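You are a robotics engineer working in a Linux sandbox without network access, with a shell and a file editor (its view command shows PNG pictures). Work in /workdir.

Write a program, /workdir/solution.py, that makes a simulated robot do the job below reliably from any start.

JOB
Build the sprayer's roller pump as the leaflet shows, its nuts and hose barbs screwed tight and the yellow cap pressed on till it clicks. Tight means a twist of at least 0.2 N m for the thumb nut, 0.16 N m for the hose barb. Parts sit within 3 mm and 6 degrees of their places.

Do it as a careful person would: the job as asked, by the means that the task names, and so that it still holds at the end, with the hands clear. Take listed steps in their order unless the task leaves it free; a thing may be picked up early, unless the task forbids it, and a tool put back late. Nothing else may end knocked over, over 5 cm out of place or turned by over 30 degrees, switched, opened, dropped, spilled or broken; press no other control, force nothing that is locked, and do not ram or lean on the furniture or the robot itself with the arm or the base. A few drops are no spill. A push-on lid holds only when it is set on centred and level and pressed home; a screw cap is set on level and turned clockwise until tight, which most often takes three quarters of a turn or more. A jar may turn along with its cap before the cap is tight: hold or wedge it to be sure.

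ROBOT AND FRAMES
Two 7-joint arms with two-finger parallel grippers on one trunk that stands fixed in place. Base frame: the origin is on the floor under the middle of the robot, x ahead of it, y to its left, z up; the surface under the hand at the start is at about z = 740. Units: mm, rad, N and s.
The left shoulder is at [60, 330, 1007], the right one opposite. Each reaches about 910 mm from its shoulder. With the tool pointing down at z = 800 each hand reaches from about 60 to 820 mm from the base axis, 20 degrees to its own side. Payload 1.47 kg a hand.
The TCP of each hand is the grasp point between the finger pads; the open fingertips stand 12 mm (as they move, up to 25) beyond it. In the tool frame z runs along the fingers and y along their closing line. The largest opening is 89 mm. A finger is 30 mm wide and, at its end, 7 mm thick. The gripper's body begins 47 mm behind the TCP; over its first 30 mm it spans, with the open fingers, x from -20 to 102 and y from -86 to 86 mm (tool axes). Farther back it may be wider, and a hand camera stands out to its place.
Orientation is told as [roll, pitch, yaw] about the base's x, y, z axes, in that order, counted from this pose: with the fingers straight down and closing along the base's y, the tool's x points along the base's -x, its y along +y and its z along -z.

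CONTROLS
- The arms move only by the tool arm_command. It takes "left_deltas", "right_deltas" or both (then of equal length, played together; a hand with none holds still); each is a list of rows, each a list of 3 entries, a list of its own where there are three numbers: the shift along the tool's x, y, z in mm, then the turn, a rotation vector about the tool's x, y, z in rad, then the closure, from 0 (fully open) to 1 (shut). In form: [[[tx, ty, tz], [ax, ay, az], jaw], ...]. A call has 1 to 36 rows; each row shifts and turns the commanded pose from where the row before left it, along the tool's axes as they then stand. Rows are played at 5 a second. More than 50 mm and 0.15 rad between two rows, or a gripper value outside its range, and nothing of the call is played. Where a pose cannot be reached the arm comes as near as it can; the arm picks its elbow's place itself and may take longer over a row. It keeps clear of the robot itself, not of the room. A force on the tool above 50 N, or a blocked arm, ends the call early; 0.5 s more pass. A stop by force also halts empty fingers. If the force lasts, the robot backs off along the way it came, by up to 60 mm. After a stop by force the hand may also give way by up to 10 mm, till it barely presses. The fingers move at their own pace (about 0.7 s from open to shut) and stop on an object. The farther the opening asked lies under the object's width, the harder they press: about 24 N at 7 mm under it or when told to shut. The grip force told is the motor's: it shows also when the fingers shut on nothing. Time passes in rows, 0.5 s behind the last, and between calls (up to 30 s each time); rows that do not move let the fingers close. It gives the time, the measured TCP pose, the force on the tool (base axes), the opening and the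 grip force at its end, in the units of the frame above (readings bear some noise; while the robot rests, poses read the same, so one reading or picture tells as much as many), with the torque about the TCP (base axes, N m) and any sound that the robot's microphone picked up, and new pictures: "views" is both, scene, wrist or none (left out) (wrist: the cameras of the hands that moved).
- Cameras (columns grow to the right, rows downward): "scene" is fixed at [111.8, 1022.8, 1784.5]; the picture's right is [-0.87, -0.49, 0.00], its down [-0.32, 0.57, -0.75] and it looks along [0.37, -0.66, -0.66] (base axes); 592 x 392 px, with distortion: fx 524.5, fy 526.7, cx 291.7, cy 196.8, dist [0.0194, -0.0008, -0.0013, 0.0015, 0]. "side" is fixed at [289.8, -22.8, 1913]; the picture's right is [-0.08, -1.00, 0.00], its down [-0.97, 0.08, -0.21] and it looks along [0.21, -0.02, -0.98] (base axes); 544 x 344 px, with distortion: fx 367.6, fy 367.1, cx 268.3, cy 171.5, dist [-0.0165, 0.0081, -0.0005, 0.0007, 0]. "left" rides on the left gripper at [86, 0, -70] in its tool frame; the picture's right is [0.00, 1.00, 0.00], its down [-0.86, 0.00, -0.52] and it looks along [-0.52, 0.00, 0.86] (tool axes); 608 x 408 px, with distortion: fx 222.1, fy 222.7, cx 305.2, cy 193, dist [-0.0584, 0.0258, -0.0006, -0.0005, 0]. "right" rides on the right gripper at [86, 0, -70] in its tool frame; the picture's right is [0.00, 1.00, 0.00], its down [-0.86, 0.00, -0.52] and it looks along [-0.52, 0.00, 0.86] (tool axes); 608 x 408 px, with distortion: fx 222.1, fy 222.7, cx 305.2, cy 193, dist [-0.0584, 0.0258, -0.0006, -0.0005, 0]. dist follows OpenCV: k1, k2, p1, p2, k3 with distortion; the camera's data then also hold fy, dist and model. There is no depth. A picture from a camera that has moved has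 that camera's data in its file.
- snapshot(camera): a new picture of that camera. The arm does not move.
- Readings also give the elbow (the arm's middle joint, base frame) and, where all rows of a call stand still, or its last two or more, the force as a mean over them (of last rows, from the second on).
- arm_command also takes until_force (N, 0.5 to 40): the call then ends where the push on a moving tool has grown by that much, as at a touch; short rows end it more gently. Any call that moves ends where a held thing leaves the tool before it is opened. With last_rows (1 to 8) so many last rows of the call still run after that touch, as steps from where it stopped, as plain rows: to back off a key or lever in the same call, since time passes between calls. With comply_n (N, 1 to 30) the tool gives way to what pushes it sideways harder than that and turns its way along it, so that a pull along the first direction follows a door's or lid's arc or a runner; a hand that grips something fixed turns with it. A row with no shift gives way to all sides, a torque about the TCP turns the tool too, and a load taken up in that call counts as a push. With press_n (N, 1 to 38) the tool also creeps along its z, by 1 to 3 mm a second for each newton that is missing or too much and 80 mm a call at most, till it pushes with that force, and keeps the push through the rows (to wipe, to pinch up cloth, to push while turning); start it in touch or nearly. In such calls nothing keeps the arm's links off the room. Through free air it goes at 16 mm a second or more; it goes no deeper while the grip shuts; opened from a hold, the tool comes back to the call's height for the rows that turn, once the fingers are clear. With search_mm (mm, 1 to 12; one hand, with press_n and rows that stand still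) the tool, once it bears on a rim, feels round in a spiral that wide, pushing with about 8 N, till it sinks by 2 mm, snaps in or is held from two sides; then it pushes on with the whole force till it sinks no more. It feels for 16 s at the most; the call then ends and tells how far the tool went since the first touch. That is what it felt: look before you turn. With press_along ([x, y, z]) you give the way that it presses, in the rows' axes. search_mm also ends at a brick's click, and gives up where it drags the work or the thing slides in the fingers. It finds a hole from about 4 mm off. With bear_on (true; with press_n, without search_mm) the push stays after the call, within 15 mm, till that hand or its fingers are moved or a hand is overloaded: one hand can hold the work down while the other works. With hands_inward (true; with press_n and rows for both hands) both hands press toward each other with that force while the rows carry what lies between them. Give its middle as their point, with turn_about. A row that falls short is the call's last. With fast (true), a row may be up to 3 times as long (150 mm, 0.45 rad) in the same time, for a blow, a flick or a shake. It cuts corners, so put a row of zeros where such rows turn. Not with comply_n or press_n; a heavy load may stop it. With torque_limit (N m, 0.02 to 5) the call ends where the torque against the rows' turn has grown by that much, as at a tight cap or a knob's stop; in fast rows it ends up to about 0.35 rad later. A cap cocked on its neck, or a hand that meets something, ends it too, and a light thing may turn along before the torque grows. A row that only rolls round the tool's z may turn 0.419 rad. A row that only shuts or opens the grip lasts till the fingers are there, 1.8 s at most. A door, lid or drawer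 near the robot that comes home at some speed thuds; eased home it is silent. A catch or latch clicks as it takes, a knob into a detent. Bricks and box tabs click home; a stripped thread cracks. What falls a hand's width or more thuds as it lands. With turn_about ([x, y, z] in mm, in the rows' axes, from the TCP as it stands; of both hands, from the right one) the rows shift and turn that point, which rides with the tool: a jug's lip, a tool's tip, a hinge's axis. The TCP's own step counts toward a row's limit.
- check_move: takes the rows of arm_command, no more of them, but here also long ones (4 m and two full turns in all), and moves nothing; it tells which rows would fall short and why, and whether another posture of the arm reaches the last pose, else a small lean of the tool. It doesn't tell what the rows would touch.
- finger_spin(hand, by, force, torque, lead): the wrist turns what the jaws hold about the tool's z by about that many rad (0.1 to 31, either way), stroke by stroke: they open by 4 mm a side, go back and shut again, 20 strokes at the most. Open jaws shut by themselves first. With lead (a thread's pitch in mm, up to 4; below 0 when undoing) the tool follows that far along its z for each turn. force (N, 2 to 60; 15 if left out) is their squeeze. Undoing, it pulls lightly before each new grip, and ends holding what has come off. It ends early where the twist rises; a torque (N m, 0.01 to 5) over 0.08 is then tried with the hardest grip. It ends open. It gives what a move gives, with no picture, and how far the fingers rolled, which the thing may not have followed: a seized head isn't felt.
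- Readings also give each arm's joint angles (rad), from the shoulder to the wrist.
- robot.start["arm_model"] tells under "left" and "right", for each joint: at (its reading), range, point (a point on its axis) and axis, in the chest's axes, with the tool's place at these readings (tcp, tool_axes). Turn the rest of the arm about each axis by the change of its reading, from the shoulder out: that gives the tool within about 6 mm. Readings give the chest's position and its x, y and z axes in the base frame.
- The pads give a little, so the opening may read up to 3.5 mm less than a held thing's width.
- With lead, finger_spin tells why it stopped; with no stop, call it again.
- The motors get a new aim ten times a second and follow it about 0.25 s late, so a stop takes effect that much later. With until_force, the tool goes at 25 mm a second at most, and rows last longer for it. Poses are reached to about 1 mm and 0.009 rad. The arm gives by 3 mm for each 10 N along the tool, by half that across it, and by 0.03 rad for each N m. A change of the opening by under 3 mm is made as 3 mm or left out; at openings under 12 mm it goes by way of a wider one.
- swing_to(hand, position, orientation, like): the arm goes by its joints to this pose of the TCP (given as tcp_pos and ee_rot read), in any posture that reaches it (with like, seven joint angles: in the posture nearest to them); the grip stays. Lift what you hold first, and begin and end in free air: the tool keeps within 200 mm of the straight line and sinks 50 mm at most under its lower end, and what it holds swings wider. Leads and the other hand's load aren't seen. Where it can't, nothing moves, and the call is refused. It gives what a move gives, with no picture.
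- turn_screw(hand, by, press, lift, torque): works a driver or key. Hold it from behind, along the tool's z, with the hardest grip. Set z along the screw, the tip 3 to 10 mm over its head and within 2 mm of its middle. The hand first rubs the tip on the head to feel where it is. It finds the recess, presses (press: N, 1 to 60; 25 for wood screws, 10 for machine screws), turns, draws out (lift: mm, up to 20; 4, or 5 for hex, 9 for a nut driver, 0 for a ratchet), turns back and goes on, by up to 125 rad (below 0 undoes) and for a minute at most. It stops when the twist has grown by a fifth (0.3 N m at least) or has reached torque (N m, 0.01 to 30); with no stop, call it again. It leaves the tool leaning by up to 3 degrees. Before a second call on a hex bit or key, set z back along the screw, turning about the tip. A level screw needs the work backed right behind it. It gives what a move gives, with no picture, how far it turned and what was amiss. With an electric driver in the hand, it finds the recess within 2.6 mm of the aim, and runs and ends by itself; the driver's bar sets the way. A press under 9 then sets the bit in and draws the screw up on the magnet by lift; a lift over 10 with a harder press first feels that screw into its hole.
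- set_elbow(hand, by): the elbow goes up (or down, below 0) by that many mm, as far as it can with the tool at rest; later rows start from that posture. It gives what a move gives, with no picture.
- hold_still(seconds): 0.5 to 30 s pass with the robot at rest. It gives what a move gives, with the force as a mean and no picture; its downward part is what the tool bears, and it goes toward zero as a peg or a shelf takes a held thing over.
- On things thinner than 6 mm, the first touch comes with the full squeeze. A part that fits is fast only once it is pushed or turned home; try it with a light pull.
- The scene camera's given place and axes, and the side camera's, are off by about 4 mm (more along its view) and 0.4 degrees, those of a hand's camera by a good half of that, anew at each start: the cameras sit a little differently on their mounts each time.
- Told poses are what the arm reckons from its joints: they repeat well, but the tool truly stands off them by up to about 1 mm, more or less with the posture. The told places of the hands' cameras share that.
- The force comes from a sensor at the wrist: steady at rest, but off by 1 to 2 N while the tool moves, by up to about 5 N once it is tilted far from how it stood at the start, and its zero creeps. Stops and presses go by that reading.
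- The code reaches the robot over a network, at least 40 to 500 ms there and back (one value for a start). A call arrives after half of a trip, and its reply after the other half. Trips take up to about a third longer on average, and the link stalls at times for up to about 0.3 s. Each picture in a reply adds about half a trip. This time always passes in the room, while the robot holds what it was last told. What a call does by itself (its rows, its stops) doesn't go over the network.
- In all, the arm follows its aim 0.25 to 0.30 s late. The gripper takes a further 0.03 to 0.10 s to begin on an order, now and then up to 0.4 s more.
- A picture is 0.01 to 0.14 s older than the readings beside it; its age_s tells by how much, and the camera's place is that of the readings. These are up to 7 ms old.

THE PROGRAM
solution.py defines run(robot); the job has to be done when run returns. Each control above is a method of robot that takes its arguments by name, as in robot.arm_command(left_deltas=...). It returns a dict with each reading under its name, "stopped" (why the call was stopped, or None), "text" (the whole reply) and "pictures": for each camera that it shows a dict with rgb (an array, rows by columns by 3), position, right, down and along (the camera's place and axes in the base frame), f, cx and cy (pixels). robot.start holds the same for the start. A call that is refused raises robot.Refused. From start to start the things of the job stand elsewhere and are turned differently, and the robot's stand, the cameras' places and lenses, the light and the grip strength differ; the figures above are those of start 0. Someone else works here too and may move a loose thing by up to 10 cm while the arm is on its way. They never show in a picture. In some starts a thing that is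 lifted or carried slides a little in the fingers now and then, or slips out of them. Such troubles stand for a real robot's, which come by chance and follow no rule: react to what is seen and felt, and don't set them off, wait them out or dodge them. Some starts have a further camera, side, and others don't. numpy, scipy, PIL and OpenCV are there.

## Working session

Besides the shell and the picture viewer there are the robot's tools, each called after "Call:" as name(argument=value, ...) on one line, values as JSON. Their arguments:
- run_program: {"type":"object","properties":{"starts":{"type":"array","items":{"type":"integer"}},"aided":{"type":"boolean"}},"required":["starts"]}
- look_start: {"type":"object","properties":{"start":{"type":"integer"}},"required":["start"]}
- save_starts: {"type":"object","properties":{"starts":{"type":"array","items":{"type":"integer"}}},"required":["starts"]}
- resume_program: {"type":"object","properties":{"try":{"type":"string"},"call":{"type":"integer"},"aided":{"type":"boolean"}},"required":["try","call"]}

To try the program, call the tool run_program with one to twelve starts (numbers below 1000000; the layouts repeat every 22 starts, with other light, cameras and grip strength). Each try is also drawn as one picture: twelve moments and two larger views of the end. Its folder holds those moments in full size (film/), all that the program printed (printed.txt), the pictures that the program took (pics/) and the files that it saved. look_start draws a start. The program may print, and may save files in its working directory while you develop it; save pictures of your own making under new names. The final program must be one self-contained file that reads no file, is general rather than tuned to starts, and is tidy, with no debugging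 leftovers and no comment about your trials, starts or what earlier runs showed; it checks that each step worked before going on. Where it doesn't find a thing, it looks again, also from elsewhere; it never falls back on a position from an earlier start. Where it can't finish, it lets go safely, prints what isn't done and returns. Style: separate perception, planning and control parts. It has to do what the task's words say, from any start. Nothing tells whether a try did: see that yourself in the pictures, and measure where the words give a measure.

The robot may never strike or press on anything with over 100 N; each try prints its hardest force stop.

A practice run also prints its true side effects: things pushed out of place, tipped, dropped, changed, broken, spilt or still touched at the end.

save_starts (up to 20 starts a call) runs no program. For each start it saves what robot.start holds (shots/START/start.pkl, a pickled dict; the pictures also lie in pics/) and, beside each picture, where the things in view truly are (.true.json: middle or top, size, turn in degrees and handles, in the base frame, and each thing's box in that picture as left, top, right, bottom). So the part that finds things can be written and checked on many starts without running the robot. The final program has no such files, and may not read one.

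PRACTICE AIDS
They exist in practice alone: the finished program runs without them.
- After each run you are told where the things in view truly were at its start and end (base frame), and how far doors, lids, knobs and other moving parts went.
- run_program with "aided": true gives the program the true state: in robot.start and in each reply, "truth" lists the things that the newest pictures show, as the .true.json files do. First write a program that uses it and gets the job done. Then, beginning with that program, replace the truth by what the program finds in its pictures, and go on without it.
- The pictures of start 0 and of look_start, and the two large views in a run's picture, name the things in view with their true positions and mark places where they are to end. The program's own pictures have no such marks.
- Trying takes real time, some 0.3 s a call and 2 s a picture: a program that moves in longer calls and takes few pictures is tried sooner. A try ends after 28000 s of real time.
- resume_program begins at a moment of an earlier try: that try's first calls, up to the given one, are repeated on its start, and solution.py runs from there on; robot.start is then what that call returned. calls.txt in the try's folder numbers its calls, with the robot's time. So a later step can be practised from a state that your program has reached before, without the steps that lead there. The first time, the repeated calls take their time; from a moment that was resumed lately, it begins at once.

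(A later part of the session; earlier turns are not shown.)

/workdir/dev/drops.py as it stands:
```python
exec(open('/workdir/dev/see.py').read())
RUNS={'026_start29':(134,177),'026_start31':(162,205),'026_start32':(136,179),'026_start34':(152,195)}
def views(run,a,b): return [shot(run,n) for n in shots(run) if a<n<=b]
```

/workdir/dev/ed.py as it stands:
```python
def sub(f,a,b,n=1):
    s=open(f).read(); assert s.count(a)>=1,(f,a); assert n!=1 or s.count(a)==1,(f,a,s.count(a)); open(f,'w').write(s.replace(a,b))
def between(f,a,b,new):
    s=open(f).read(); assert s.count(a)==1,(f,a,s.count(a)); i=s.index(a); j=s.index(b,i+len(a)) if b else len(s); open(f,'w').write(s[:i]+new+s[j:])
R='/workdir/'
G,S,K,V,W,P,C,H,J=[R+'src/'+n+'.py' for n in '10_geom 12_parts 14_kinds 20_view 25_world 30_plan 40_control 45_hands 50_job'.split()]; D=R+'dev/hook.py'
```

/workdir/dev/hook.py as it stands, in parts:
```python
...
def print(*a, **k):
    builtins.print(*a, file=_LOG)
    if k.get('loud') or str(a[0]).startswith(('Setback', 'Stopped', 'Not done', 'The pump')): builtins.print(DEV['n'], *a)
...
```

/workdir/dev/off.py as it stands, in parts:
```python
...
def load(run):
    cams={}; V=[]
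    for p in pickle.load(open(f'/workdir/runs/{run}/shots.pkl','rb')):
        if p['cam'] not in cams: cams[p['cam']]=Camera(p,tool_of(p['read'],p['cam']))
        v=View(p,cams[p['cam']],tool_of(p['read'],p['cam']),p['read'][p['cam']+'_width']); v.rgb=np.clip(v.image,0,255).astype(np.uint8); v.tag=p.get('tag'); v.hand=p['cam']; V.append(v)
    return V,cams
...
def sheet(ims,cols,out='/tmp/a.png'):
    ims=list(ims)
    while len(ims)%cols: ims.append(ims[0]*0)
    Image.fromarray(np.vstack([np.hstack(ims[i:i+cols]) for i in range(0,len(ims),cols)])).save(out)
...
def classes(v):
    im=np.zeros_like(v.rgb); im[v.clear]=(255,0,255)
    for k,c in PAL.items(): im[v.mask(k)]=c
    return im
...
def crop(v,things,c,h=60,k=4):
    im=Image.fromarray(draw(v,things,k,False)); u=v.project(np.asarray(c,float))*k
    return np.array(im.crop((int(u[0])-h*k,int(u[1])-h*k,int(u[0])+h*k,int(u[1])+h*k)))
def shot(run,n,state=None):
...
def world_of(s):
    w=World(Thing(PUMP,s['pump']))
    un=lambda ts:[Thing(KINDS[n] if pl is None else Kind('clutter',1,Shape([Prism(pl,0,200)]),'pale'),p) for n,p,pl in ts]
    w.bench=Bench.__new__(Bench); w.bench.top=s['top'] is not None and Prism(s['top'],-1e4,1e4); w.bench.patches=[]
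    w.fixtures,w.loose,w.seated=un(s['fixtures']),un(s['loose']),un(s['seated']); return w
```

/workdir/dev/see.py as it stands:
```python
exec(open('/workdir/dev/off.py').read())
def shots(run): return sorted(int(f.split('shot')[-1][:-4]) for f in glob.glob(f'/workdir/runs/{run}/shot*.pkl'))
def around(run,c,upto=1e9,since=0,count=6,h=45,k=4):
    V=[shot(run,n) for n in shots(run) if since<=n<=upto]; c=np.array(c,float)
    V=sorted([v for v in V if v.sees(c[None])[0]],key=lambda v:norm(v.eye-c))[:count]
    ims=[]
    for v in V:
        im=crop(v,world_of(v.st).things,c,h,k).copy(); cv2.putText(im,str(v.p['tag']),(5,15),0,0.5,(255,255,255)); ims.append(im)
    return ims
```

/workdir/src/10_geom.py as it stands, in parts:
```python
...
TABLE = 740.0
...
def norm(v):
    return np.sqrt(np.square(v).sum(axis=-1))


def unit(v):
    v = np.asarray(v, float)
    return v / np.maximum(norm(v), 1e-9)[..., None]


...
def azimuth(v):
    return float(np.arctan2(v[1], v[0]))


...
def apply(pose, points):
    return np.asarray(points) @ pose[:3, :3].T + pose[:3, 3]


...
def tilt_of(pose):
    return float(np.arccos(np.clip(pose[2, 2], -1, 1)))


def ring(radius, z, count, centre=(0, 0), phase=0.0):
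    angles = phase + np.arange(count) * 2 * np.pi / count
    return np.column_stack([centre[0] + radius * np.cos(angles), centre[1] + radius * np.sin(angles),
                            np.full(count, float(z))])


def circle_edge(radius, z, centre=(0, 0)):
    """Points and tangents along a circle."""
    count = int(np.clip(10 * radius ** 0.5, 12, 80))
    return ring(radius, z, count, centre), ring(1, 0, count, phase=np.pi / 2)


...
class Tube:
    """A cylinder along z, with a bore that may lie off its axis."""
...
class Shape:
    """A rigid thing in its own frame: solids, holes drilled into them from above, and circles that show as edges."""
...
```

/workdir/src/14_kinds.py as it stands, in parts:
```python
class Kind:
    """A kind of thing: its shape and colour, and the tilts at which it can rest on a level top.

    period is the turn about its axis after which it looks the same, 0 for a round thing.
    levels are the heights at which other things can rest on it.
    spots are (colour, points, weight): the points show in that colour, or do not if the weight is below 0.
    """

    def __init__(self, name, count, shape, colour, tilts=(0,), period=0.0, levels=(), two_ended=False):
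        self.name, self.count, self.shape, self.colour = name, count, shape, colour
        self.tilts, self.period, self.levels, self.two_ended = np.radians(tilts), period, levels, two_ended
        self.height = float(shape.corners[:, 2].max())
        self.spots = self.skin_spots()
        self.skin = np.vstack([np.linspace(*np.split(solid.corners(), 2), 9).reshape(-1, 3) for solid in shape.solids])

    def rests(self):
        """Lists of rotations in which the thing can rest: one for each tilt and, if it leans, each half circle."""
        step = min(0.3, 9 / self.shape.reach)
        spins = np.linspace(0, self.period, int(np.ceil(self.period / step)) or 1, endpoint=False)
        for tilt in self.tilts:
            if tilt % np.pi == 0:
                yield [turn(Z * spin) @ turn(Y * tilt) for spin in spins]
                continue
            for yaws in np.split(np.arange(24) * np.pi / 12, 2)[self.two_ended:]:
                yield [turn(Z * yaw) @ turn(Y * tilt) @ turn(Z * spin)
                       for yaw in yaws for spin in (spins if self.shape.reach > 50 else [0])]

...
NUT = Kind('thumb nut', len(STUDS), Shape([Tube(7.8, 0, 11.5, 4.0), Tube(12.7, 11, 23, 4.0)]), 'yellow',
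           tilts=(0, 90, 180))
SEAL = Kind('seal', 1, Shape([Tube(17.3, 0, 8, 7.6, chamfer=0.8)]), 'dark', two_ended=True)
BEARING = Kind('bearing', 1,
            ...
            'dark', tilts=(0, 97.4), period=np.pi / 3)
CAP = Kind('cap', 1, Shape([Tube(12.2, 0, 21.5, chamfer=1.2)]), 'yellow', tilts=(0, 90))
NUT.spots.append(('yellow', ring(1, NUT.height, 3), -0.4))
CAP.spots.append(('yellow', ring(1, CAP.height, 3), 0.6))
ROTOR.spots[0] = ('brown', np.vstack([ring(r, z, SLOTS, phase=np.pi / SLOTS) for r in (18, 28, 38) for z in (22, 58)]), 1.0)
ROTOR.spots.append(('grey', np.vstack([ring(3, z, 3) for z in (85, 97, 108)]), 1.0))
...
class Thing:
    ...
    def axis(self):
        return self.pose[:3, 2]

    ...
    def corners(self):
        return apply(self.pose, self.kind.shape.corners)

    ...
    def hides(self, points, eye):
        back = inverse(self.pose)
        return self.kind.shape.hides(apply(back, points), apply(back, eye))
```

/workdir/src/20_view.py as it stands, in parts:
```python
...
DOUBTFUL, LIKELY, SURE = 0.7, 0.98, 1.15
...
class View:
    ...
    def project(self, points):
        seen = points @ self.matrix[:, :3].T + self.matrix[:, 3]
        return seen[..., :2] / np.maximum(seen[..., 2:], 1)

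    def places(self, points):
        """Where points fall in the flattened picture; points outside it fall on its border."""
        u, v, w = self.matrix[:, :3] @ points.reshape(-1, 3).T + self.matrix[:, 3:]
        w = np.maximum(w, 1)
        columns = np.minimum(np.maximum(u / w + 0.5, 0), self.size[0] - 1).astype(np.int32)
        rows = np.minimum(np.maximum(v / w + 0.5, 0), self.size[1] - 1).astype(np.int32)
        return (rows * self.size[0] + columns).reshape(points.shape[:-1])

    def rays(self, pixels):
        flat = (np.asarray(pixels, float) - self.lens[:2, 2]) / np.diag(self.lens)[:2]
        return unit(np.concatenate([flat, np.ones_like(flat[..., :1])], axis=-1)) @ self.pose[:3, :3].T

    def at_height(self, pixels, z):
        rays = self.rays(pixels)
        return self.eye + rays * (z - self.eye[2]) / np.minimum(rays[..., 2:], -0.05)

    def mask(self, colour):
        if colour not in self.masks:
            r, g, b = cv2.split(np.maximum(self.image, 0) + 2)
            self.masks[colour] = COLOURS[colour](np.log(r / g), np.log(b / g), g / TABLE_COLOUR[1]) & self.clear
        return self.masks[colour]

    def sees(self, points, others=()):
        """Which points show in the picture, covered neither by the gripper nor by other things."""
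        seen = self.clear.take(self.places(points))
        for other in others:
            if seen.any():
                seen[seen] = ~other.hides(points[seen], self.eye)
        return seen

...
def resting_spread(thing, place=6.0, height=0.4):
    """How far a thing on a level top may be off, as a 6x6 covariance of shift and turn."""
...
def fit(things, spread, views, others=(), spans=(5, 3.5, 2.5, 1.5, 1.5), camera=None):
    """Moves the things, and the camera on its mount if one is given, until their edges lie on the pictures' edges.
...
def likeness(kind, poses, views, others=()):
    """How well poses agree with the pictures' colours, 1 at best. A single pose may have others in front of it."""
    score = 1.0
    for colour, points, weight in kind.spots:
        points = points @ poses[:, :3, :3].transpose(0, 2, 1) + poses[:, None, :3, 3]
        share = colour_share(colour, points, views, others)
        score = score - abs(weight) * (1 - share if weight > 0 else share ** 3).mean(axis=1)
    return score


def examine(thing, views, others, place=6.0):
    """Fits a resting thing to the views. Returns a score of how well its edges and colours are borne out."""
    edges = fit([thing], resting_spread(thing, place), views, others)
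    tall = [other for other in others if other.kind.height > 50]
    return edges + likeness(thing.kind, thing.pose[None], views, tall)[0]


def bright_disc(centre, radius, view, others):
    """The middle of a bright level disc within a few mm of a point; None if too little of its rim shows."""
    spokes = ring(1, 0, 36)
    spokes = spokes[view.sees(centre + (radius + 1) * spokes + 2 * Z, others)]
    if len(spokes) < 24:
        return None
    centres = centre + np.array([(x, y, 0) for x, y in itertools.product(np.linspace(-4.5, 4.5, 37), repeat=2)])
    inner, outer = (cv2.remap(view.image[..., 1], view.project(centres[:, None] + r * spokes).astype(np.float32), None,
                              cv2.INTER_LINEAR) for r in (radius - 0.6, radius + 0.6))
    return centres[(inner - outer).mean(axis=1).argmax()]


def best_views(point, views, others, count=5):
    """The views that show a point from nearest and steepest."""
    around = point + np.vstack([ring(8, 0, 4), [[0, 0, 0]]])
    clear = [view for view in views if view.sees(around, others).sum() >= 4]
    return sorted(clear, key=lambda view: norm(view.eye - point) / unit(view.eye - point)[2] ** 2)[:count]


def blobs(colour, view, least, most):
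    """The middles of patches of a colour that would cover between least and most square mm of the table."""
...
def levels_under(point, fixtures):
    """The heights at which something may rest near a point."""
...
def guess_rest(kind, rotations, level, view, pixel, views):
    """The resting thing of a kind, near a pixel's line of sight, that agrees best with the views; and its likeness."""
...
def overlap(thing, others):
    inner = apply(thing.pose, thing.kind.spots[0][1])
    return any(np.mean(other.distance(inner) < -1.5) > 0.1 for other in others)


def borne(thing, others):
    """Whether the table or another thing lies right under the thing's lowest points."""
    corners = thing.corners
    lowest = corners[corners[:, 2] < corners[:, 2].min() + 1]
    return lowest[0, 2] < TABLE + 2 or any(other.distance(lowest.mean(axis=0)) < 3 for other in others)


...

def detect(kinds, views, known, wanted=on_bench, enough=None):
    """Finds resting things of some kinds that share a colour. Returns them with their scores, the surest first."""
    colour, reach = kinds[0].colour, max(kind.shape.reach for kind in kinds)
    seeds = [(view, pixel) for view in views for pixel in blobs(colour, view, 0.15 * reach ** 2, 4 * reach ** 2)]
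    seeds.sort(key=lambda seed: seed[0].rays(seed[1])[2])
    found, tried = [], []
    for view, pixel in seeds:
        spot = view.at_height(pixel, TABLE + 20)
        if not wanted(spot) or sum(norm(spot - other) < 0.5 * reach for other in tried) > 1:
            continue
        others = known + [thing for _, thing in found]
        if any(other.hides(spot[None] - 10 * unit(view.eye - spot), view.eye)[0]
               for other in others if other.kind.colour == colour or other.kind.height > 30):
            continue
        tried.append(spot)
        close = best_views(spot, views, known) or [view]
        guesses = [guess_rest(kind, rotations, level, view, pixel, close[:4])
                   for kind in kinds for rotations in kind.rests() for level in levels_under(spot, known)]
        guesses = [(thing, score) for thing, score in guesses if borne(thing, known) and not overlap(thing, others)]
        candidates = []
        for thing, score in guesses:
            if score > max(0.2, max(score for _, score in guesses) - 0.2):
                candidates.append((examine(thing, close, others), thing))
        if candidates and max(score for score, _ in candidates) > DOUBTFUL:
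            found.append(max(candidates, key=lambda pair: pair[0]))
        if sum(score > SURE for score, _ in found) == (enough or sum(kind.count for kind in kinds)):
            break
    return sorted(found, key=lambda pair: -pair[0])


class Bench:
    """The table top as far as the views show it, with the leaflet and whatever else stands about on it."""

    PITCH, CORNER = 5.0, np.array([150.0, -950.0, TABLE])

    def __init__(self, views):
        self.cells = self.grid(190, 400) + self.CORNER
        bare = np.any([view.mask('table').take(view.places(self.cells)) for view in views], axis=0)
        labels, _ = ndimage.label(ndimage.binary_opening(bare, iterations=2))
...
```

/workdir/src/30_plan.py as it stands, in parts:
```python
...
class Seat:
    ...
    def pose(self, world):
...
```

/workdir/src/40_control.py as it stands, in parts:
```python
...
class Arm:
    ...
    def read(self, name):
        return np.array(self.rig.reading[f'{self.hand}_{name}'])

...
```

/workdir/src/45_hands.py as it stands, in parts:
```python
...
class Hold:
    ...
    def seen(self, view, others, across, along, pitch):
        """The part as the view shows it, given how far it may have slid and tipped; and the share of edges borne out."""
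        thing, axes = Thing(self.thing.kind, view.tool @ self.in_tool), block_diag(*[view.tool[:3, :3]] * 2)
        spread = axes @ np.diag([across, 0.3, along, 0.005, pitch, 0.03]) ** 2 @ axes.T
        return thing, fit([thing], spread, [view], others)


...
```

View /tmp/a.png

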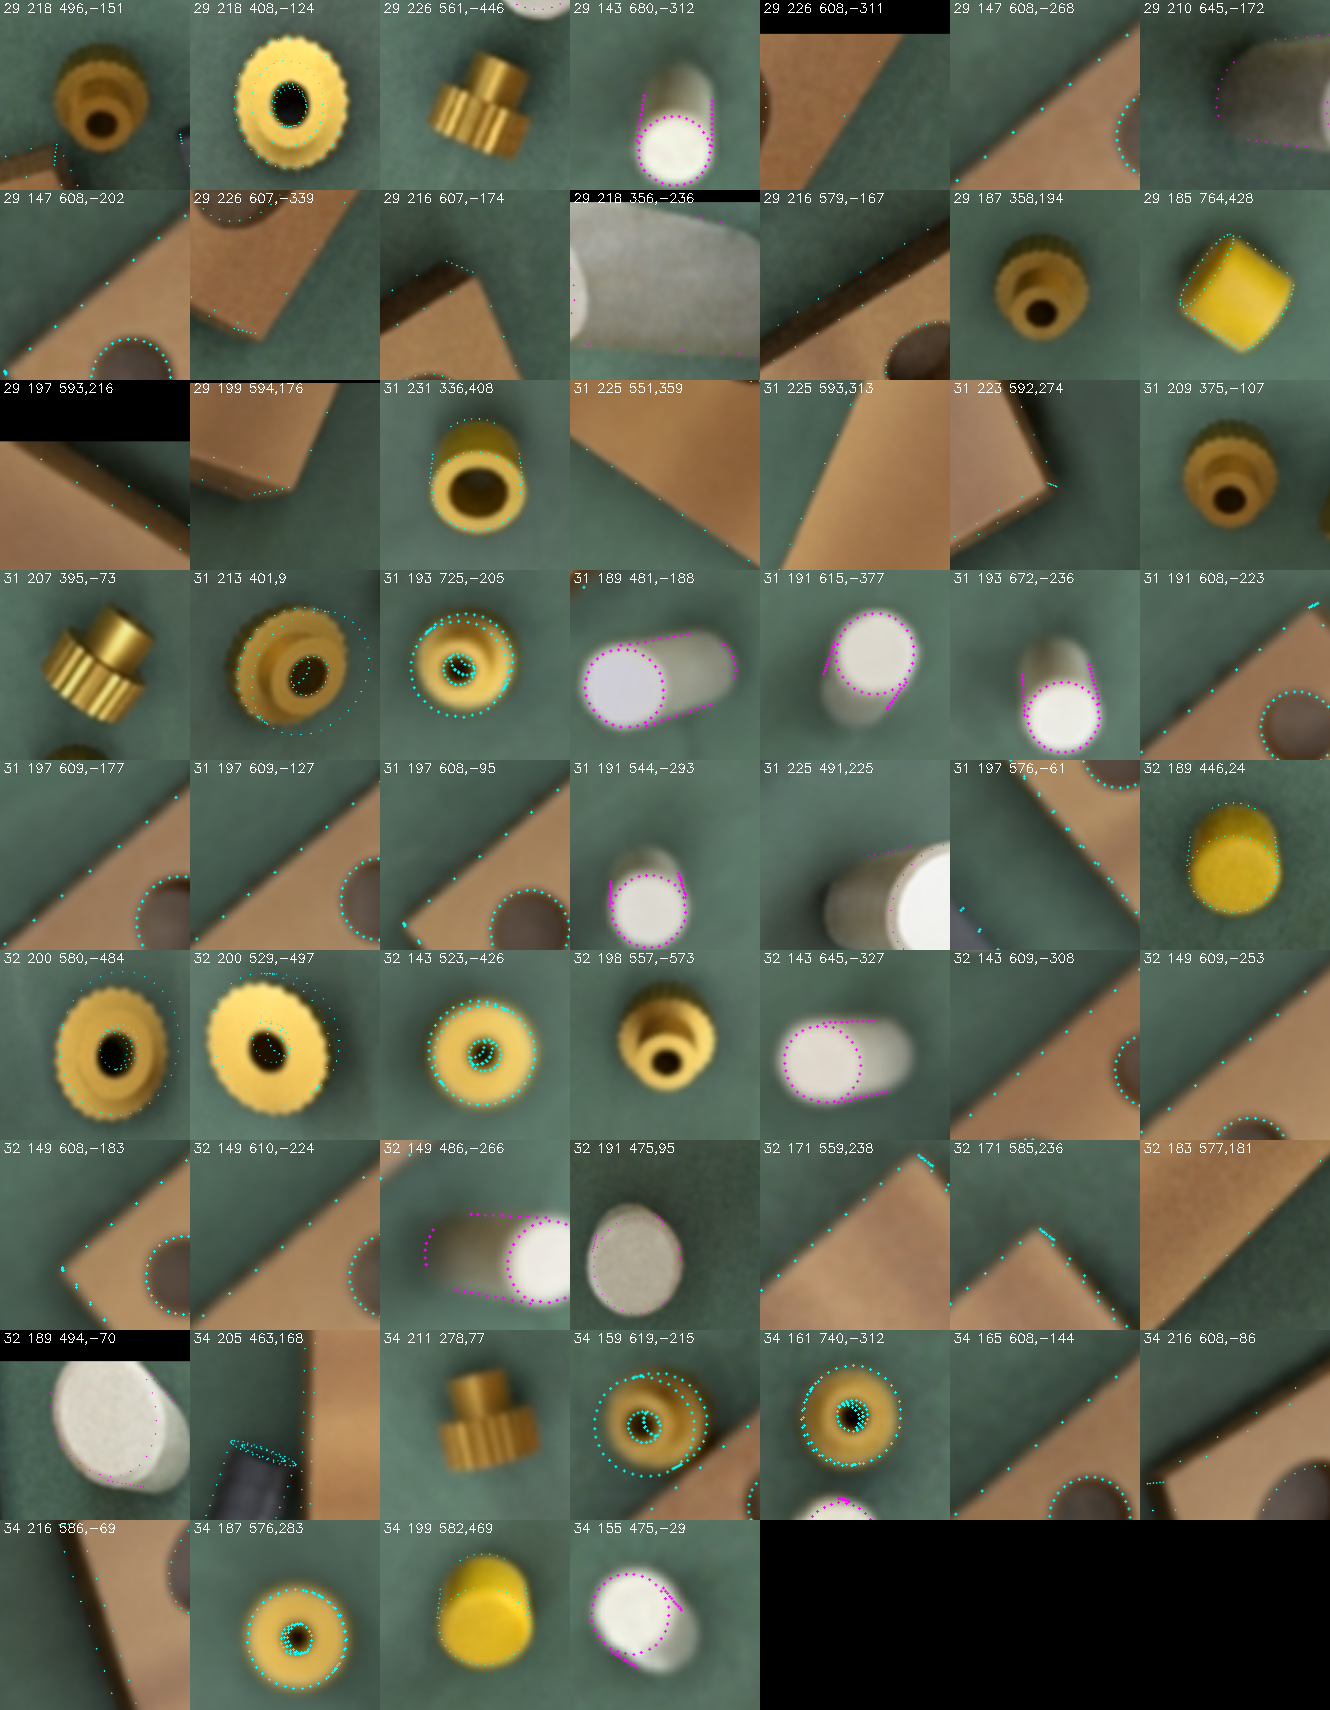

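```bash
cd /workdir && python - <<'E'
exec(open('/workdir/dev/ed.py').read())
sub(K,"""    spots are (colour, points, weight): the points show in that colour, or do not if the weight is below 0.
""","""    spots are (colour, points, weight): the points show in that colour, or do not if the weight is below 0.
    ends are the colours that the middles of its bottom and top do not show, where they can be seen.
""")
sub(K,"tilts=(0,), period=0.0, levels=(), two_ended=False):","tilts=(0,), period=0.0, levels=(), two_ended=False, ends=()):")
sub(K,"""        self.height = float(shape.corners[:, 2].max())
""","""        self.height, self.ends = float(shape.corners[:, 2].max()), ends
""")
sub(K,"if it leans, each half circle.","if it leans, each quarter circle.")
sub(K,"np.split(np.arange(24) * np.pi / 12, 2)[self.two_ended:]","np.split(np.arange(24) * np.pi / 12, 4)[2 * self.two_ended:]")
sub(K,"""           tilts=(0, 90, 180))
SEAL""","""           tilts=(0, 66, 90, 180), ends=('yellow', 'yellow'))
SEAL""")
sub(K,"""CAP = Kind('cap', 1, Shape([Tube(12.2, 0, 21.5, chamfer=1.2)]), 'yellow', tilts=(0, 90))
NUT.spots.append(('yellow', ring(1, NUT.height, 3), -0.4))
CAP.spots.append(('yellow', ring(1, CAP.height, 3), 0.6))
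""","""CAP = Kind('cap', 1, Shape([Tube(12.2, 0, 21.5, chamfer=1.2)], [circle_edge(7.8, 0)]), 'yellow',
           tilts=(0, 90, 180), ends=('gleaming', 'black'))
""")
sub(V,"""    'grey':""","""    'black': lambda red, blue, light: light < 0.55,
    'gleaming': lambda red, blue, light: light > 0.7,
    'grey':""")
sub(V,"""        score = score - abs(weight) * (1 - share if weight > 0 else share ** 3).mean(axis=1)
""","""        score = score - abs(weight) * (1 - share if weight > 0 else share ** 3).mean(axis=1)
    for colour, z, outward in zip(kind.ends, (0, kind.height), (-1, 1)):
        middles, wrong, weights = poses[:, :3, 2] * z + poses[:, :3, 3], 0.0, 0.1
        for view in views:
            squarely = np.maximum(outward * np.sum(unit(view.eye - middles) * poses[:, :3, 2], axis=1) - 0.3, 0)
            wrong, weights = wrong + squarely * view.mask(colour).take(view.places(middles)), weights + squarely
        score = score - 0.5 * wrong / weights
""")
between(V,"def detect(kinds","class Bench:",'''def recognise(kinds, view, pixel, views, others):
    """The resting thing of one of the kinds that best explains the views near a pixel's line of sight, with its score."""
    levels = levels_under(view.at_height(pixel, TABLE + 20), others)
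    guesses = [guess_rest(kind, rotations, level, view, pixel, views[:4])
               for kind in kinds for rotations in kind.rests() for level in levels]
    guesses = [(thing, score) for thing, score in guesses if borne(thing, others) and not overlap(thing, others)]
    least = max([0.5] + [score for _, score in guesses]) - 0.3
    return max([(examine(thing, views, others), thing) for thing, score in guesses if score > least],
               key=lambda pair: pair[0], default=(0.0, None))


def detect(kinds, views, known, wanted=on_bench, enough=None):
    """Finds resting things of some kinds that share a colour. Returns them with their scores, the surest first."""
    colour, reach = kinds[0].colour, max(kind.shape.reach for kind in kinds)
    seeds = [(view, pixel) for view in views for pixel in blobs(colour, view, 0.15 * reach ** 2, 4 * reach ** 2)]
    seeds.sort(key=lambda seed: seed[0].rays(seed[1])[2])
    found, tried = [], []
    for view, pixel in seeds:
        spot = view.at_height(pixel, TABLE + 20)
        if not wanted(spot) or sum(norm(spot - other) < 0.5 * reach for other in tried) > 1:
            continue
        others = known + [thing for _, thing in found]
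        if any(other.hides(spot[None] - 10 * unit(view.eye - spot), view.eye)[0]
               for other in others if other.kind.colour == colour or other.kind.height > 30):
            continue
        tried.append(spot)
        score, thing = recognise(kinds, view, pixel, best_views(spot, views, known) or [view], others)
        if score > DOUBTFUL:
            found.append((score, thing))
        if sum(score > SURE for score, _ in found) == (enough or sum(kind.count for kind in kinds)):
            break
    return sorted(found, key=lambda pair: -pair[0])


''')
E
cat >> dev/drops.py <<'E'
YEL={'026_start29':[(498,-151,'n180'),(410,-124,'n180'),(564,-446,'n66'),(357,197,'n180'),(760,428,'c90')],
'026_start31':[(336,408,'c180'),(375,-107,'n180'),(395,-73,'n66'),(402,9,'n180'),(728,-204,'n180')],
'026_start32':[(446,25,'c0'),(583,-485,'n180'),(529,-496,'n180'),(523,-426,'n?'),(557,-573,'n180')],
'026_start34':[(278,77,'n66'),(622,-214,'n180'),(743,-312,'n?'),(574,277,'n?'),(582,471,'c0')]}
def table(views,c,others,kinds=(NUT,CAP)):
    out=[]
    for kind in kinds:
        for rot in kind.rests():
            t,s=guess_rest(kind,rot,TABLE,views[0],views[0].project(c),views[:4])
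            e=fit([t],resting_spread(t),views,others); l=likeness(kind,t.pose[None],views)[0]
            out.append((e+l,f"{kind.name[0].replace('t','n')}{np.degrees(tilt_of(t.pose)):.0f}"+(f"@{np.degrees(azimuth(t.axis)):.0f}" if abs(t.axis[2])<.9 else '')+f" g{s:.2f} e{e:.2f} l{l:.2f}"))
    return ' | '.join(s for _,s in sorted(out)[::-1][:3])
E
cat > /tmp/t4.py <<'E'
exec(open('/workdir/dev/drops.py').read())
for run in list(RUNS)[int(sys.argv[1])::2]:
    a,b=RUNS[run]; V=views(run,a,b); C_=views(run,b,1e9); w=world_of(pickle.load(open(f'/workdir/runs/{run}/state{b}.pkl','rb')))
    others=[t for t in w.things if t.kind.colour!='yellow']
    for x,y,lab in YEL[run]:
        c=np.array([x,y,752.]); print(run[-2:],lab,x,y,'far:',table(best_views(c+8*Z,V,others),c,others))
        for v in sorted([v for v in C_ if v.sees(c[None],others)[0] and norm(v.eye-c)<230],key=lambda v:norm(v.project(c)-[305,200]))[:2]:
            print('      near %d %.0f deg:'%(v.p['tag'],np.degrees(np.arccos(unit(v.eye-c)[2]))),table([v],c,others))
E
(python /tmp/t4.py 0 > /tmp/o0 & python /tmp/t4.py 1 > /tmp/o1; wait); cat /tmp/o0 /tmp/o1
```

```text
29 n180 498 -151 far: n180 g0.77 e0.80 l0.77 | c180 g0.80 e0.53 l0.84 | c90@125 g0.75 e0.42 l0.74
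      near 218 29 deg: n180 g0.64 e0.85 l0.61 | c0 g0.63 e0.60 l0.61 | n66@-13 g0.73 e0.52 l0.69
      near 216 29 deg: n180 g0.63 e0.81 l0.60 | c0 g0.70 e0.48 l0.66 | c90@108 g0.74 e0.41 l0.70
29 n180 410 -124 far: n180 g0.75 e0.94 l0.70 | c180 g0.75 e0.56 l0.62 | n0 g0.68 e0.64 l0.52
      near 216 43 deg: n180 g0.73 e0.99 l0.67 | c90@111 g0.74 e0.66 l0.66 | c0 g0.68 e0.58 l0.67
      near 218 2 deg: n180 g0.78 e0.68 l0.77 | n0 g0.79 e0.54 l0.78 | c180 g0.73 e0.45 l0.69
29 n66 564 -446 far: n66@-92 g0.66 e0.71 l0.73 | n66@-92 g0.73 e0.71 l0.73 | c0 g0.79 e0.43 l0.77
      near 224 29 deg: n66@-93 g0.70 e0.81 l0.70 | n66@-92 g0.72 e0.80 l0.69 | n90@-104 g0.70 e0.55 l0.66
      near 226 29 deg: n66@-92 g0.64 e0.86 l0.63 | n66@-92 g0.66 e0.85 l0.63 | c90@176 g0.68 e0.64 l0.57
29 n180 357 197 far: n180 g0.66 e0.90 l0.64 | c90@-45 g0.76 e0.60 l0.74 | c90@-123 g0.78 e0.50 l0.74
      near 187 29 deg: n0 g0.68 e0.56 l0.57 | c90@-3 g0.71 e0.40 l0.70 | n66@139 g0.72 e0.41 l0.70
      near 189 29 deg: n180 g0.58 e0.84 l0.51 | c0 g0.83 e0.56 l0.77 | c90@151 g0.75 e0.41 l0.68
29 c90 760 428 far: c90@180 g0.79 e0.97 l0.75 | c90@179 g0.75 e0.95 l0.74 | c0 g0.79 e0.65 l0.75
      near 183 25 deg: c90@-1 g0.71 e0.91 l0.70 | c90@179 g0.67 e0.77 l0.54 | c90@-87 g0.69 e0.61 l0.64
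      near 185 25 deg: c90@-0 g0.72 e0.93 l0.70 | c90@-1 g0.67 e0.93 l0.70 | c90@93 g0.66 e0.54 l0.60
32 c0 446 25 far: c0 g0.87 e0.84 l0.86 | c90@-44 g0.73 e0.32 l0.71 | c90@-154 g0.72 e0.39 l0.65
      near 191 29 deg: c0 g0.84 e0.87 l0.84 | c90@172 g0.69 e0.54 l0.65 | c90@-92 g0.63 e0.42 l0.56
      near 189 29 deg: c0 g0.77 e0.95 l0.74 | c90@4 g0.73 e0.46 l0.66 | c90@-99 g0.64 e0.49 l0.56
32 n180 583 -485 far: n180 g0.71 e0.65 l0.72 | c180 g0.76 e0.52 l0.75 | c0 g0.72 e0.42 l0.72
      near 200 5 deg: n180 g0.82 e0.63 l0.78 | n0 g0.79 e0.52 l0.78 | c180 g0.73 e0.26 l0.67
32 n180 529 -496 far: n0 g0.57 e0.74 l0.69 | c90@-176 g0.76 e0.45 l0.73 | c90@174 g0.76 e0.39 l0.74
      near 198 47 deg: n0 g0.70 e0.89 l0.70 | c90@20 g0.76 e0.57 l0.66 | c180 g0.73 e0.37 l0.70
      near 200 16 deg: n0 g0.67 e0.68 l0.61 | c90@20 g0.69 e0.32 l0.64 | c180 g0.67 e0.26 l0.67
32 n? 523 -426 far: n0 g0.81 e0.86 l0.77 | c90@-124 g0.74 e0.42 l0.71 | c90@149 g0.75 e0.41 l0.71
32 n180 557 -573 far: n180 g0.66 e0.75 l0.67 | c0 g0.82 e0.67 l0.59 | c90@142 g0.76 e0.44 l0.70
      near 200 29 deg: n180 g0.60 e0.87 l0.57 | n66@-99 g0.69 e0.52 l0.64 | n0 g0.67 e0.65 l0.51
      near 198 29 deg: n180 g0.74 e0.82 l0.53 | n0 g0.68 e0.59 l0.64 | c90@-35 g0.74 e0.47 l0.74
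31 c180 336 408 far: c180 g0.78 e0.84 l0.78 | c89@-70 g0.71 e0.53 l0.70 | c90@-162 g0.67 e0.51 l0.64
      near 229 29 deg: c180 g0.64 e0.88 l0.33 | c90@95 g0.62 e0.49 l0.59 | c90@-14 g0.63 e0.37 l0.61
      near 231 29 deg: c180 g0.68 e0.88 l0.54 | c90@96 g0.67 e0.52 l0.55 | c90@-7 g0.61 e0.46 l0.60
31 n180 375 -107 far: n180 g0.60 e0.81 l0.65 | c90@104 g0.73 e0.48 l0.67 | c0 g0.78 e0.60 l0.55
      near 207 28 deg: n180 g0.60 e0.85 l0.58 | c0 g0.81 e0.54 l0.77 | n66@-101 g0.73 e0.55 l0.69
      near 209 28 deg: n180 g0.68 e0.80 l0.64 | c0 g0.65 e0.60 l0.63 | n66@-11 g0.71 e0.48 l0.67
31 n66 395 -73 far: c0 g0.75 e0.53 l0.74 | c90@133 g0.67 e0.52 l0.63 | n90@-39 g0.67 e0.46 l0.65
      near 213 28 deg: n89@-146 g0.69 e0.89 l0.63 | c0 g0.74 e0.56 l0.68 | c90@-145 g0.68 e0.44 l0.64
      near 211 27 deg: n90@-145 g0.67 e0.85 l0.63 | n92@-53 g0.69 e0.64 l0.64 | c90@102 g0.72 e0.50 l0.71
31 n180 402 9 far: n180 g0.71 e0.70 l0.75 | c180 g0.70 e0.53 l0.68 | n0 g0.63 e0.49 l0.64
      near 216 35 deg: n180 g0.66 e0.93 l0.62 | c0 g0.75 e0.68 l0.65 | c180 g0.67 e0.56 l0.70
      near 218 40 deg: n180 g0.59 e0.92 l0.52 | c0 g0.77 e0.59 l0.79 | c180 g0.66 e0.57 l0.66
31 n180 728 -204 far: n180 g0.72 e0.77 l0.73 | c180 g0.77 e0.51 l0.77 | c90@-148 g0.75 e0.51 l0.72
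34 n66 278 77 far: c90@123 g0.82 e0.36 l0.82 | n67@-115 g0.74 e0.62 l0.52 | c90@80 g0.78 e0.39 l0.74
      near 211 30 deg: n66@-113 g0.66 e0.81 l0.65 | c90@-19 g0.66 e0.63 l0.58 | n66@149 g0.71 e0.46 l0.71
      near 209 29 deg: c0 g0.70 e0.58 l0.66 | n67@-114 g0.66 e0.80 l0.29 | n67@-112 g0.53 e0.82 l0.27
34 n180 622 -214 far: n180 g0.73 e0.77 l0.76 | c180 g0.80 e0.54 l0.78 | n0 g0.68 e0.61 l0.69
34 n? 743 -312 far: n180 g0.75 e0.84 l0.76 | n0 g0.74 e0.73 l0.72 | c180 g0.79 e0.62 l0.74
34 n? 574 277 far: n0 g0.77 e0.83 l0.78 | c90@-156 g0.65 e0.41 l0.61 | c180 g0.75 e0.27 l0.75
34 c0 582 471 far: c0 g0.85 e0.86 l0.84 | c90@-93 g0.72 e0.51 l0.66 | c90@-101 g0.71 e0.49 l0.66
      near 197 30 deg: c0 g0.71 e0.91 l0.72 | c90@104 g0.70 e0.45 l0.64 | c90@78 g0.69 e0.33 l0.71
      near 199 29 deg: c0 g0.77 e0.94 l0.73 | c90@135 g0.65 e0.58 l0.66 | c90@-154 g0.71 e0.42 l0.67
```

```bash
cd /workdir && cat > /tmp/t5.py <<'E'
exec(open('/workdir/dev/drops.py').read())
ims=[]
run='026_start29'; a,b=RUNS[run]; V=views(run,a,b); w=world_of(pickle.load(open(f'/workdir/runs/{run}/state{b}.pkl','rb')))
c=np.array([762,428,752.])
for v in [shot(run,183),shot(run,185)]+best_views(c,V,[]):
    h=int(22*222/norm(v.eye-c)*1.2); im=cv2.resize(crop(v,[],c,h,5),(190,190)); cv2.putText(im,f"{v.p['tag']} {unit(v.eye-c)[0]:.2f}",(3,12),0,0.42,(255,255,255)); ims.append(im)
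for run,n,c in (('026_start29',187,(357,197)),('026_start34',209,(278,77)),('026_start31',229,(336,408))):
    v=shot(run,n); c=np.array([*c,752.]); h=int(22*222/norm(v.eye-c)*1.2); ims.append(cv2.resize(crop(v,[],c,h,5),(190,190)))
    v.rgb=classes(v); ims.append(cv2.resize(crop(v,[],c,h,5),(190,190)))
sheet(ims,7)
E
python /tmp/t5.py
```

```text
(no output)
```

View /tmp/a.png

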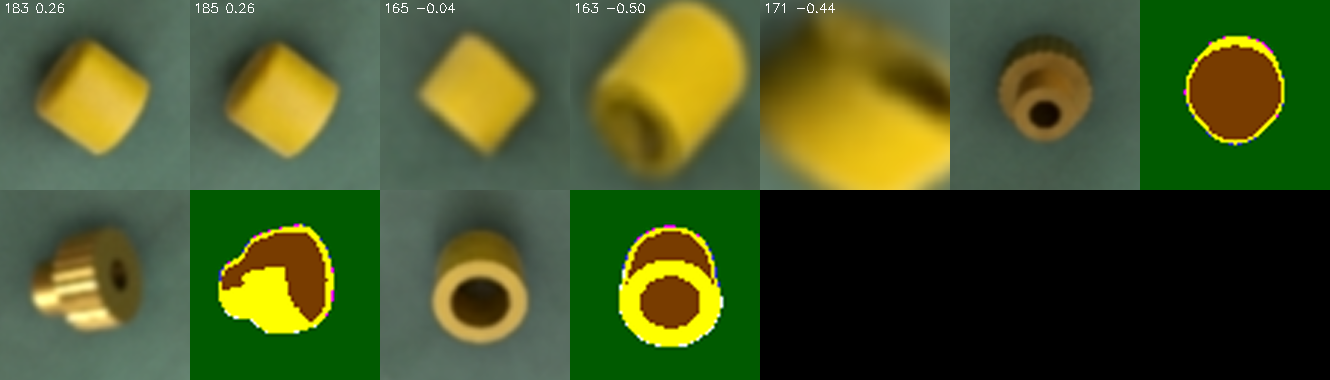

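```bash
cd /workdir && python - <<'E'
exec(open('/workdir/dev/ed.py').read())
sub(K,"""    ends are the colours that the middles of its bottom and top do not show, where they can be seen.
""","""    bores are the radii of the holes in its bottom and top, 0 for a closed end, where these tell it from a like thing.
""")
sub(K,"two_ended=False, ends=()):","two_ended=False, bores=()):")
sub(K,"self.height, self.ends = float(shape.corners[:, 2].max()), ends","self.height, self.bores = float(shape.corners[:, 2].max()), bores")
sub(K,"ends=('yellow', 'yellow'))","bores=(4.0, 4.0))")
sub(K,"ends=('gleaming', 'black'))","bores=(7.8, 0.0))")
sub(V,"""    'black': lambda red, blue, light: light < 0.55,
    'gleaming': lambda red, blue, light: light > 0.7,
""","")
between(V,"    for colour, z, outward in zip(kind.ends","    return score\n\n\ndef examine","")
between(V,"def examine(","def bright_disc",'''def wrong_ends(thing, views):
    """How strongly the views show a hole where the thing has a closed end, or none where it has one: 0 to 1."""
    wrong, weights, radius = 0.0, 0.1, max(thing.kind.bores, default=0)
    for bore, z, outward in zip(thing.kind.bores, (0, thing.kind.height), (-1, 1)):
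        inner, rim = (apply(thing.pose, ring(r, z, 8)) for r in (0.5 * radius, radius + 2))
        for view in views:
            weight = max(0.0, outward * unit(view.eye - rim.mean(axis=0)) @ thing.axis - 0.3) * view.sees(rim).all()
            darkest, around = (view.image[..., 1].take(view.places(points)) for points in (inner, rim))
            hollow = darkest.min() < 0.7 * np.median(around)
            wrong, weights = wrong + weight * (hollow != (bore > 0)), weights + weight
    return wrong / weights


def examine(thing, views, others, place=6.0):
    """Fits a resting thing to the views. Returns how well its edges, and how well its colours, are borne out."""
    edges = fit([thing], resting_spread(thing, place), views, others)
    tall = [other for other in others if other.kind.height > 50]
    return edges - 0.4 * wrong_ends(thing, views), likeness(thing.kind, thing.pose[None], views, tall)[0]


''')
sub(V,"""    return max([(examine(thing, views, others), thing) for thing, score in guesses if score > least],
               key=lambda pair: pair[0], default=(0.0, None))
""","""    scores = {thing: examine(thing, views, others) for thing, score in guesses if score > least}
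    best = max(scores, key=lambda thing: scores[thing][0] + scores[thing][1] / 2, default=None)
    return best, scores.get(best, (0.0, 0.0))
""")
sub(V,"""line of sight, with its score.""","""line of sight; its scores.""")
sub(V,"""        score, thing = recognise(kinds, view, pixel, best_views(spot, views, known) or [view], others)
        if score > DOUBTFUL:
            found.append((score, thing))
""","""        thing, scores = recognise(kinds, view, pixel, best_views(spot, views, known) or [view], others)
        if sum(scores) > DOUBTFUL:
            found.append((sum(scores), thing))
""")
E
python - <<'E'
s=open('/workdir/dev/drops.py').read()
s=s.replace("e=fit([t],resting_spread(t),views,others); l=likeness(kind,t.pose[None],views)[0]","e,l=examine(t,views,others)").replace("out.append((e+l,","out.append((e+l/2,")
s=s.replace("(529,-496,'n180'),(523,-426,'n?')","(529,-496,'n0'),(523,-426,'n0')").replace("(743,-312,'n?'),(574,277,'n?')","(743,-312,'n180'),(574,277,'n0')").replace("(395,-73,'n66')","(395,-73,'n90')")
open('/workdir/dev/drops.py','w').write(s)
E
(python /tmp/t4.py 0 > /tmp/o0 & python /tmp/t4.py 1 > /tmp/o1; wait); cat /tmp/o0 /tmp/o1 | cut -d'|' -f1,2
```

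```text
29 n180 498 -151 far: n180 g0.77 e0.80 l0.77 | c180 g0.80 e0.53 l0.84 
      near 218 29 deg: c180 g0.64 e0.62 l0.63 | n66@-13 g0.73 e0.52 l0.69 
      near 216 29 deg: n180 g0.63 e0.81 l0.60 | n0 g0.71 e0.57 l0.68 
29 n180 410 -124 far: n180 g0.75 e0.94 l0.75 | c180 g0.77 e0.57 l0.74 
      near 216 43 deg: n180 g0.73 e0.99 l0.67 | c90@111 g0.74 e0.66 l0.66 
      near 218 2 deg: n180 g0.78 e0.68 l0.77 | n0 g0.79 e0.54 l0.78 
29 n66 564 -446 far: n66@-92 g0.73 e0.71 l0.73 | n89@-95 g0.72 e0.53 l0.73 
      near 224 29 deg: n66@-93 g0.70 e0.81 l0.70 | n66@-92 g0.72 e0.80 l0.69 
      near 226 29 deg: n66@-92 g0.66 e0.85 l0.63 | c90@176 g0.68 e0.64 l0.57 
29 n180 357 197 far: n180 g0.74 e0.90 l0.72 | c90@-45 g0.76 e0.60 l0.74 
      near 187 29 deg: n0 g0.70 e0.49 l0.70 | c180 g0.70 e0.43 l0.67 
      near 189 29 deg: n180 g0.63 e0.84 l0.51 | n0 g0.73 e0.58 l0.71 
29 c90 760 428 far: c90@-0 g0.81 e0.84 l0.77 | c90@-1 g0.80 e0.82 l0.77 
      near 183 25 deg: c90@-1 g0.71 e0.91 l0.70 | c90@179 g0.67 e0.77 l0.54 
      near 185 25 deg: c90@-0 g0.72 e0.93 l0.70 | c90@-1 g0.67 e0.93 l0.70 
32 c0 446 25 far: c0 g0.87 e0.84 l0.86 | c90@-44 g0.73 e0.32 l0.71 
      near 191 29 deg: c0 g0.84 e0.87 l0.84 | c90@172 g0.69 e0.54 l0.65 
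      near 189 29 deg: c0 g0.77 e0.95 l0.74 | c90@4 g0.73 e0.46 l0.66 
32 n180 583 -485 far: n180 g0.73 e0.65 l0.73 | c180 g0.78 e0.54 l0.77 
      near 200 5 deg: n180 g0.82 e0.63 l0.78 | n0 g0.79 e0.52 l0.78 
32 n0 529 -496 far: n0 g0.80 e0.74 l0.80 | c90@-176 g0.76 e0.45 l0.73 
      near 198 47 deg: n0 g0.72 e0.89 l0.70 | c90@20 g0.76 e0.57 l0.66 
      near 200 16 deg: n0 g0.67 e0.68 l0.61 | n66@27 g0.67 e0.41 l0.66 
32 n0 523 -426 far: n0 g0.81 e0.86 l0.79 | c90@-124 g0.74 e0.42 l0.71 
32 n180 557 -573 far: n180 g0.71 e0.74 l0.67 | n66@-172 g0.71 e0.48 l0.65 
      near 200 29 deg: n66@-99 g0.69 e0.52 l0.64 | n66@86 g0.72 e0.49 l0.68 
      near 198 29 deg: n0 g0.75 e0.55 l0.75 | c180 g0.74 e0.60 l0.62 
31 c180 336 408 far: c180 g0.78 e0.84 l0.78 | c89@-70 g0.71 e0.53 l0.70 
      near 229 29 deg: c180 g0.64 e0.88 l0.33 | c90@95 g0.62 e0.49 l0.59 
      near 231 29 deg: c180 g0.68 e0.88 l0.54 | c90@96 g0.67 e0.52 l0.55 
31 n180 375 -107 far: n180 g0.73 e0.81 l0.71 | c180 g0.74 e0.55 l0.69 
      near 207 28 deg: c180 g0.75 e0.67 l0.60 | n0 g0.75 e0.59 l0.73 
      near 209 28 deg: n180 g0.68 e0.80 l0.64 | c180 g0.64 e0.62 l0.67 
31 n90 395 -73 far: n90@-143 g0.68 e0.55 l0.68 | c90@133 g0.67 e0.52 l0.63 
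      near 213 28 deg: n89@-146 g0.69 e0.89 l0.63 | c0 g0.74 e0.56 l0.68 
      near 211 27 deg: n90@-145 g0.68 e0.85 l0.63 | n92@-53 g0.69 e0.64 l0.64 
31 n180 402 9 far: n180 g0.71 e0.70 l0.75 | c180 g0.78 e0.47 l0.75 
      near 216 35 deg: n180 g0.66 e0.93 l0.62 | c180 g0.67 e0.56 l0.70 
      near 218 40 deg: n180 g0.66 e0.93 l0.52 | c180 g0.68 e0.58 l0.65 
31 n180 728 -204 far: n180 g0.72 e0.77 l0.73 | c180 g0.77 e0.51 l0.77 
34 n66 278 77 far: n67@-113 g0.82 e0.67 l0.80 | n66@116 g0.76 e0.45 l0.76 
      near 211 30 deg: n66@-113 g0.66 e0.81 l0.65 | c90@-19 g0.66 e0.63 l0.58 
      near 209 29 deg: n67@-114 g0.67 e0.82 l0.61 | c90@-14 g0.69 e0.44 l0.59 
34 n180 622 -214 far: n180 g0.73 e0.77 l0.76 | n0 g0.70 e0.61 l0.68 
34 n180 743 -312 far: n180 g0.75 e0.84 l0.76 | n0 g0.74 e0.73 l0.72 
34 n0 574 277 far: n0 g0.82 e0.83 l0.78 | c90@-103 g0.67 e0.39 l0.65 
34 c0 582 471 far: c0 g0.85 e0.86 l0.84 | c90@178 g0.72 e0.48 l0.64 
      near 197 30 deg: c0 g0.71 e0.91 l0.72 | c90@104 g0.70 e0.45 l0.64 
      near 199 29 deg: c0 g0.77 e0.94 l0.73 | c90@135 g0.65 e0.58 l0.66 
```

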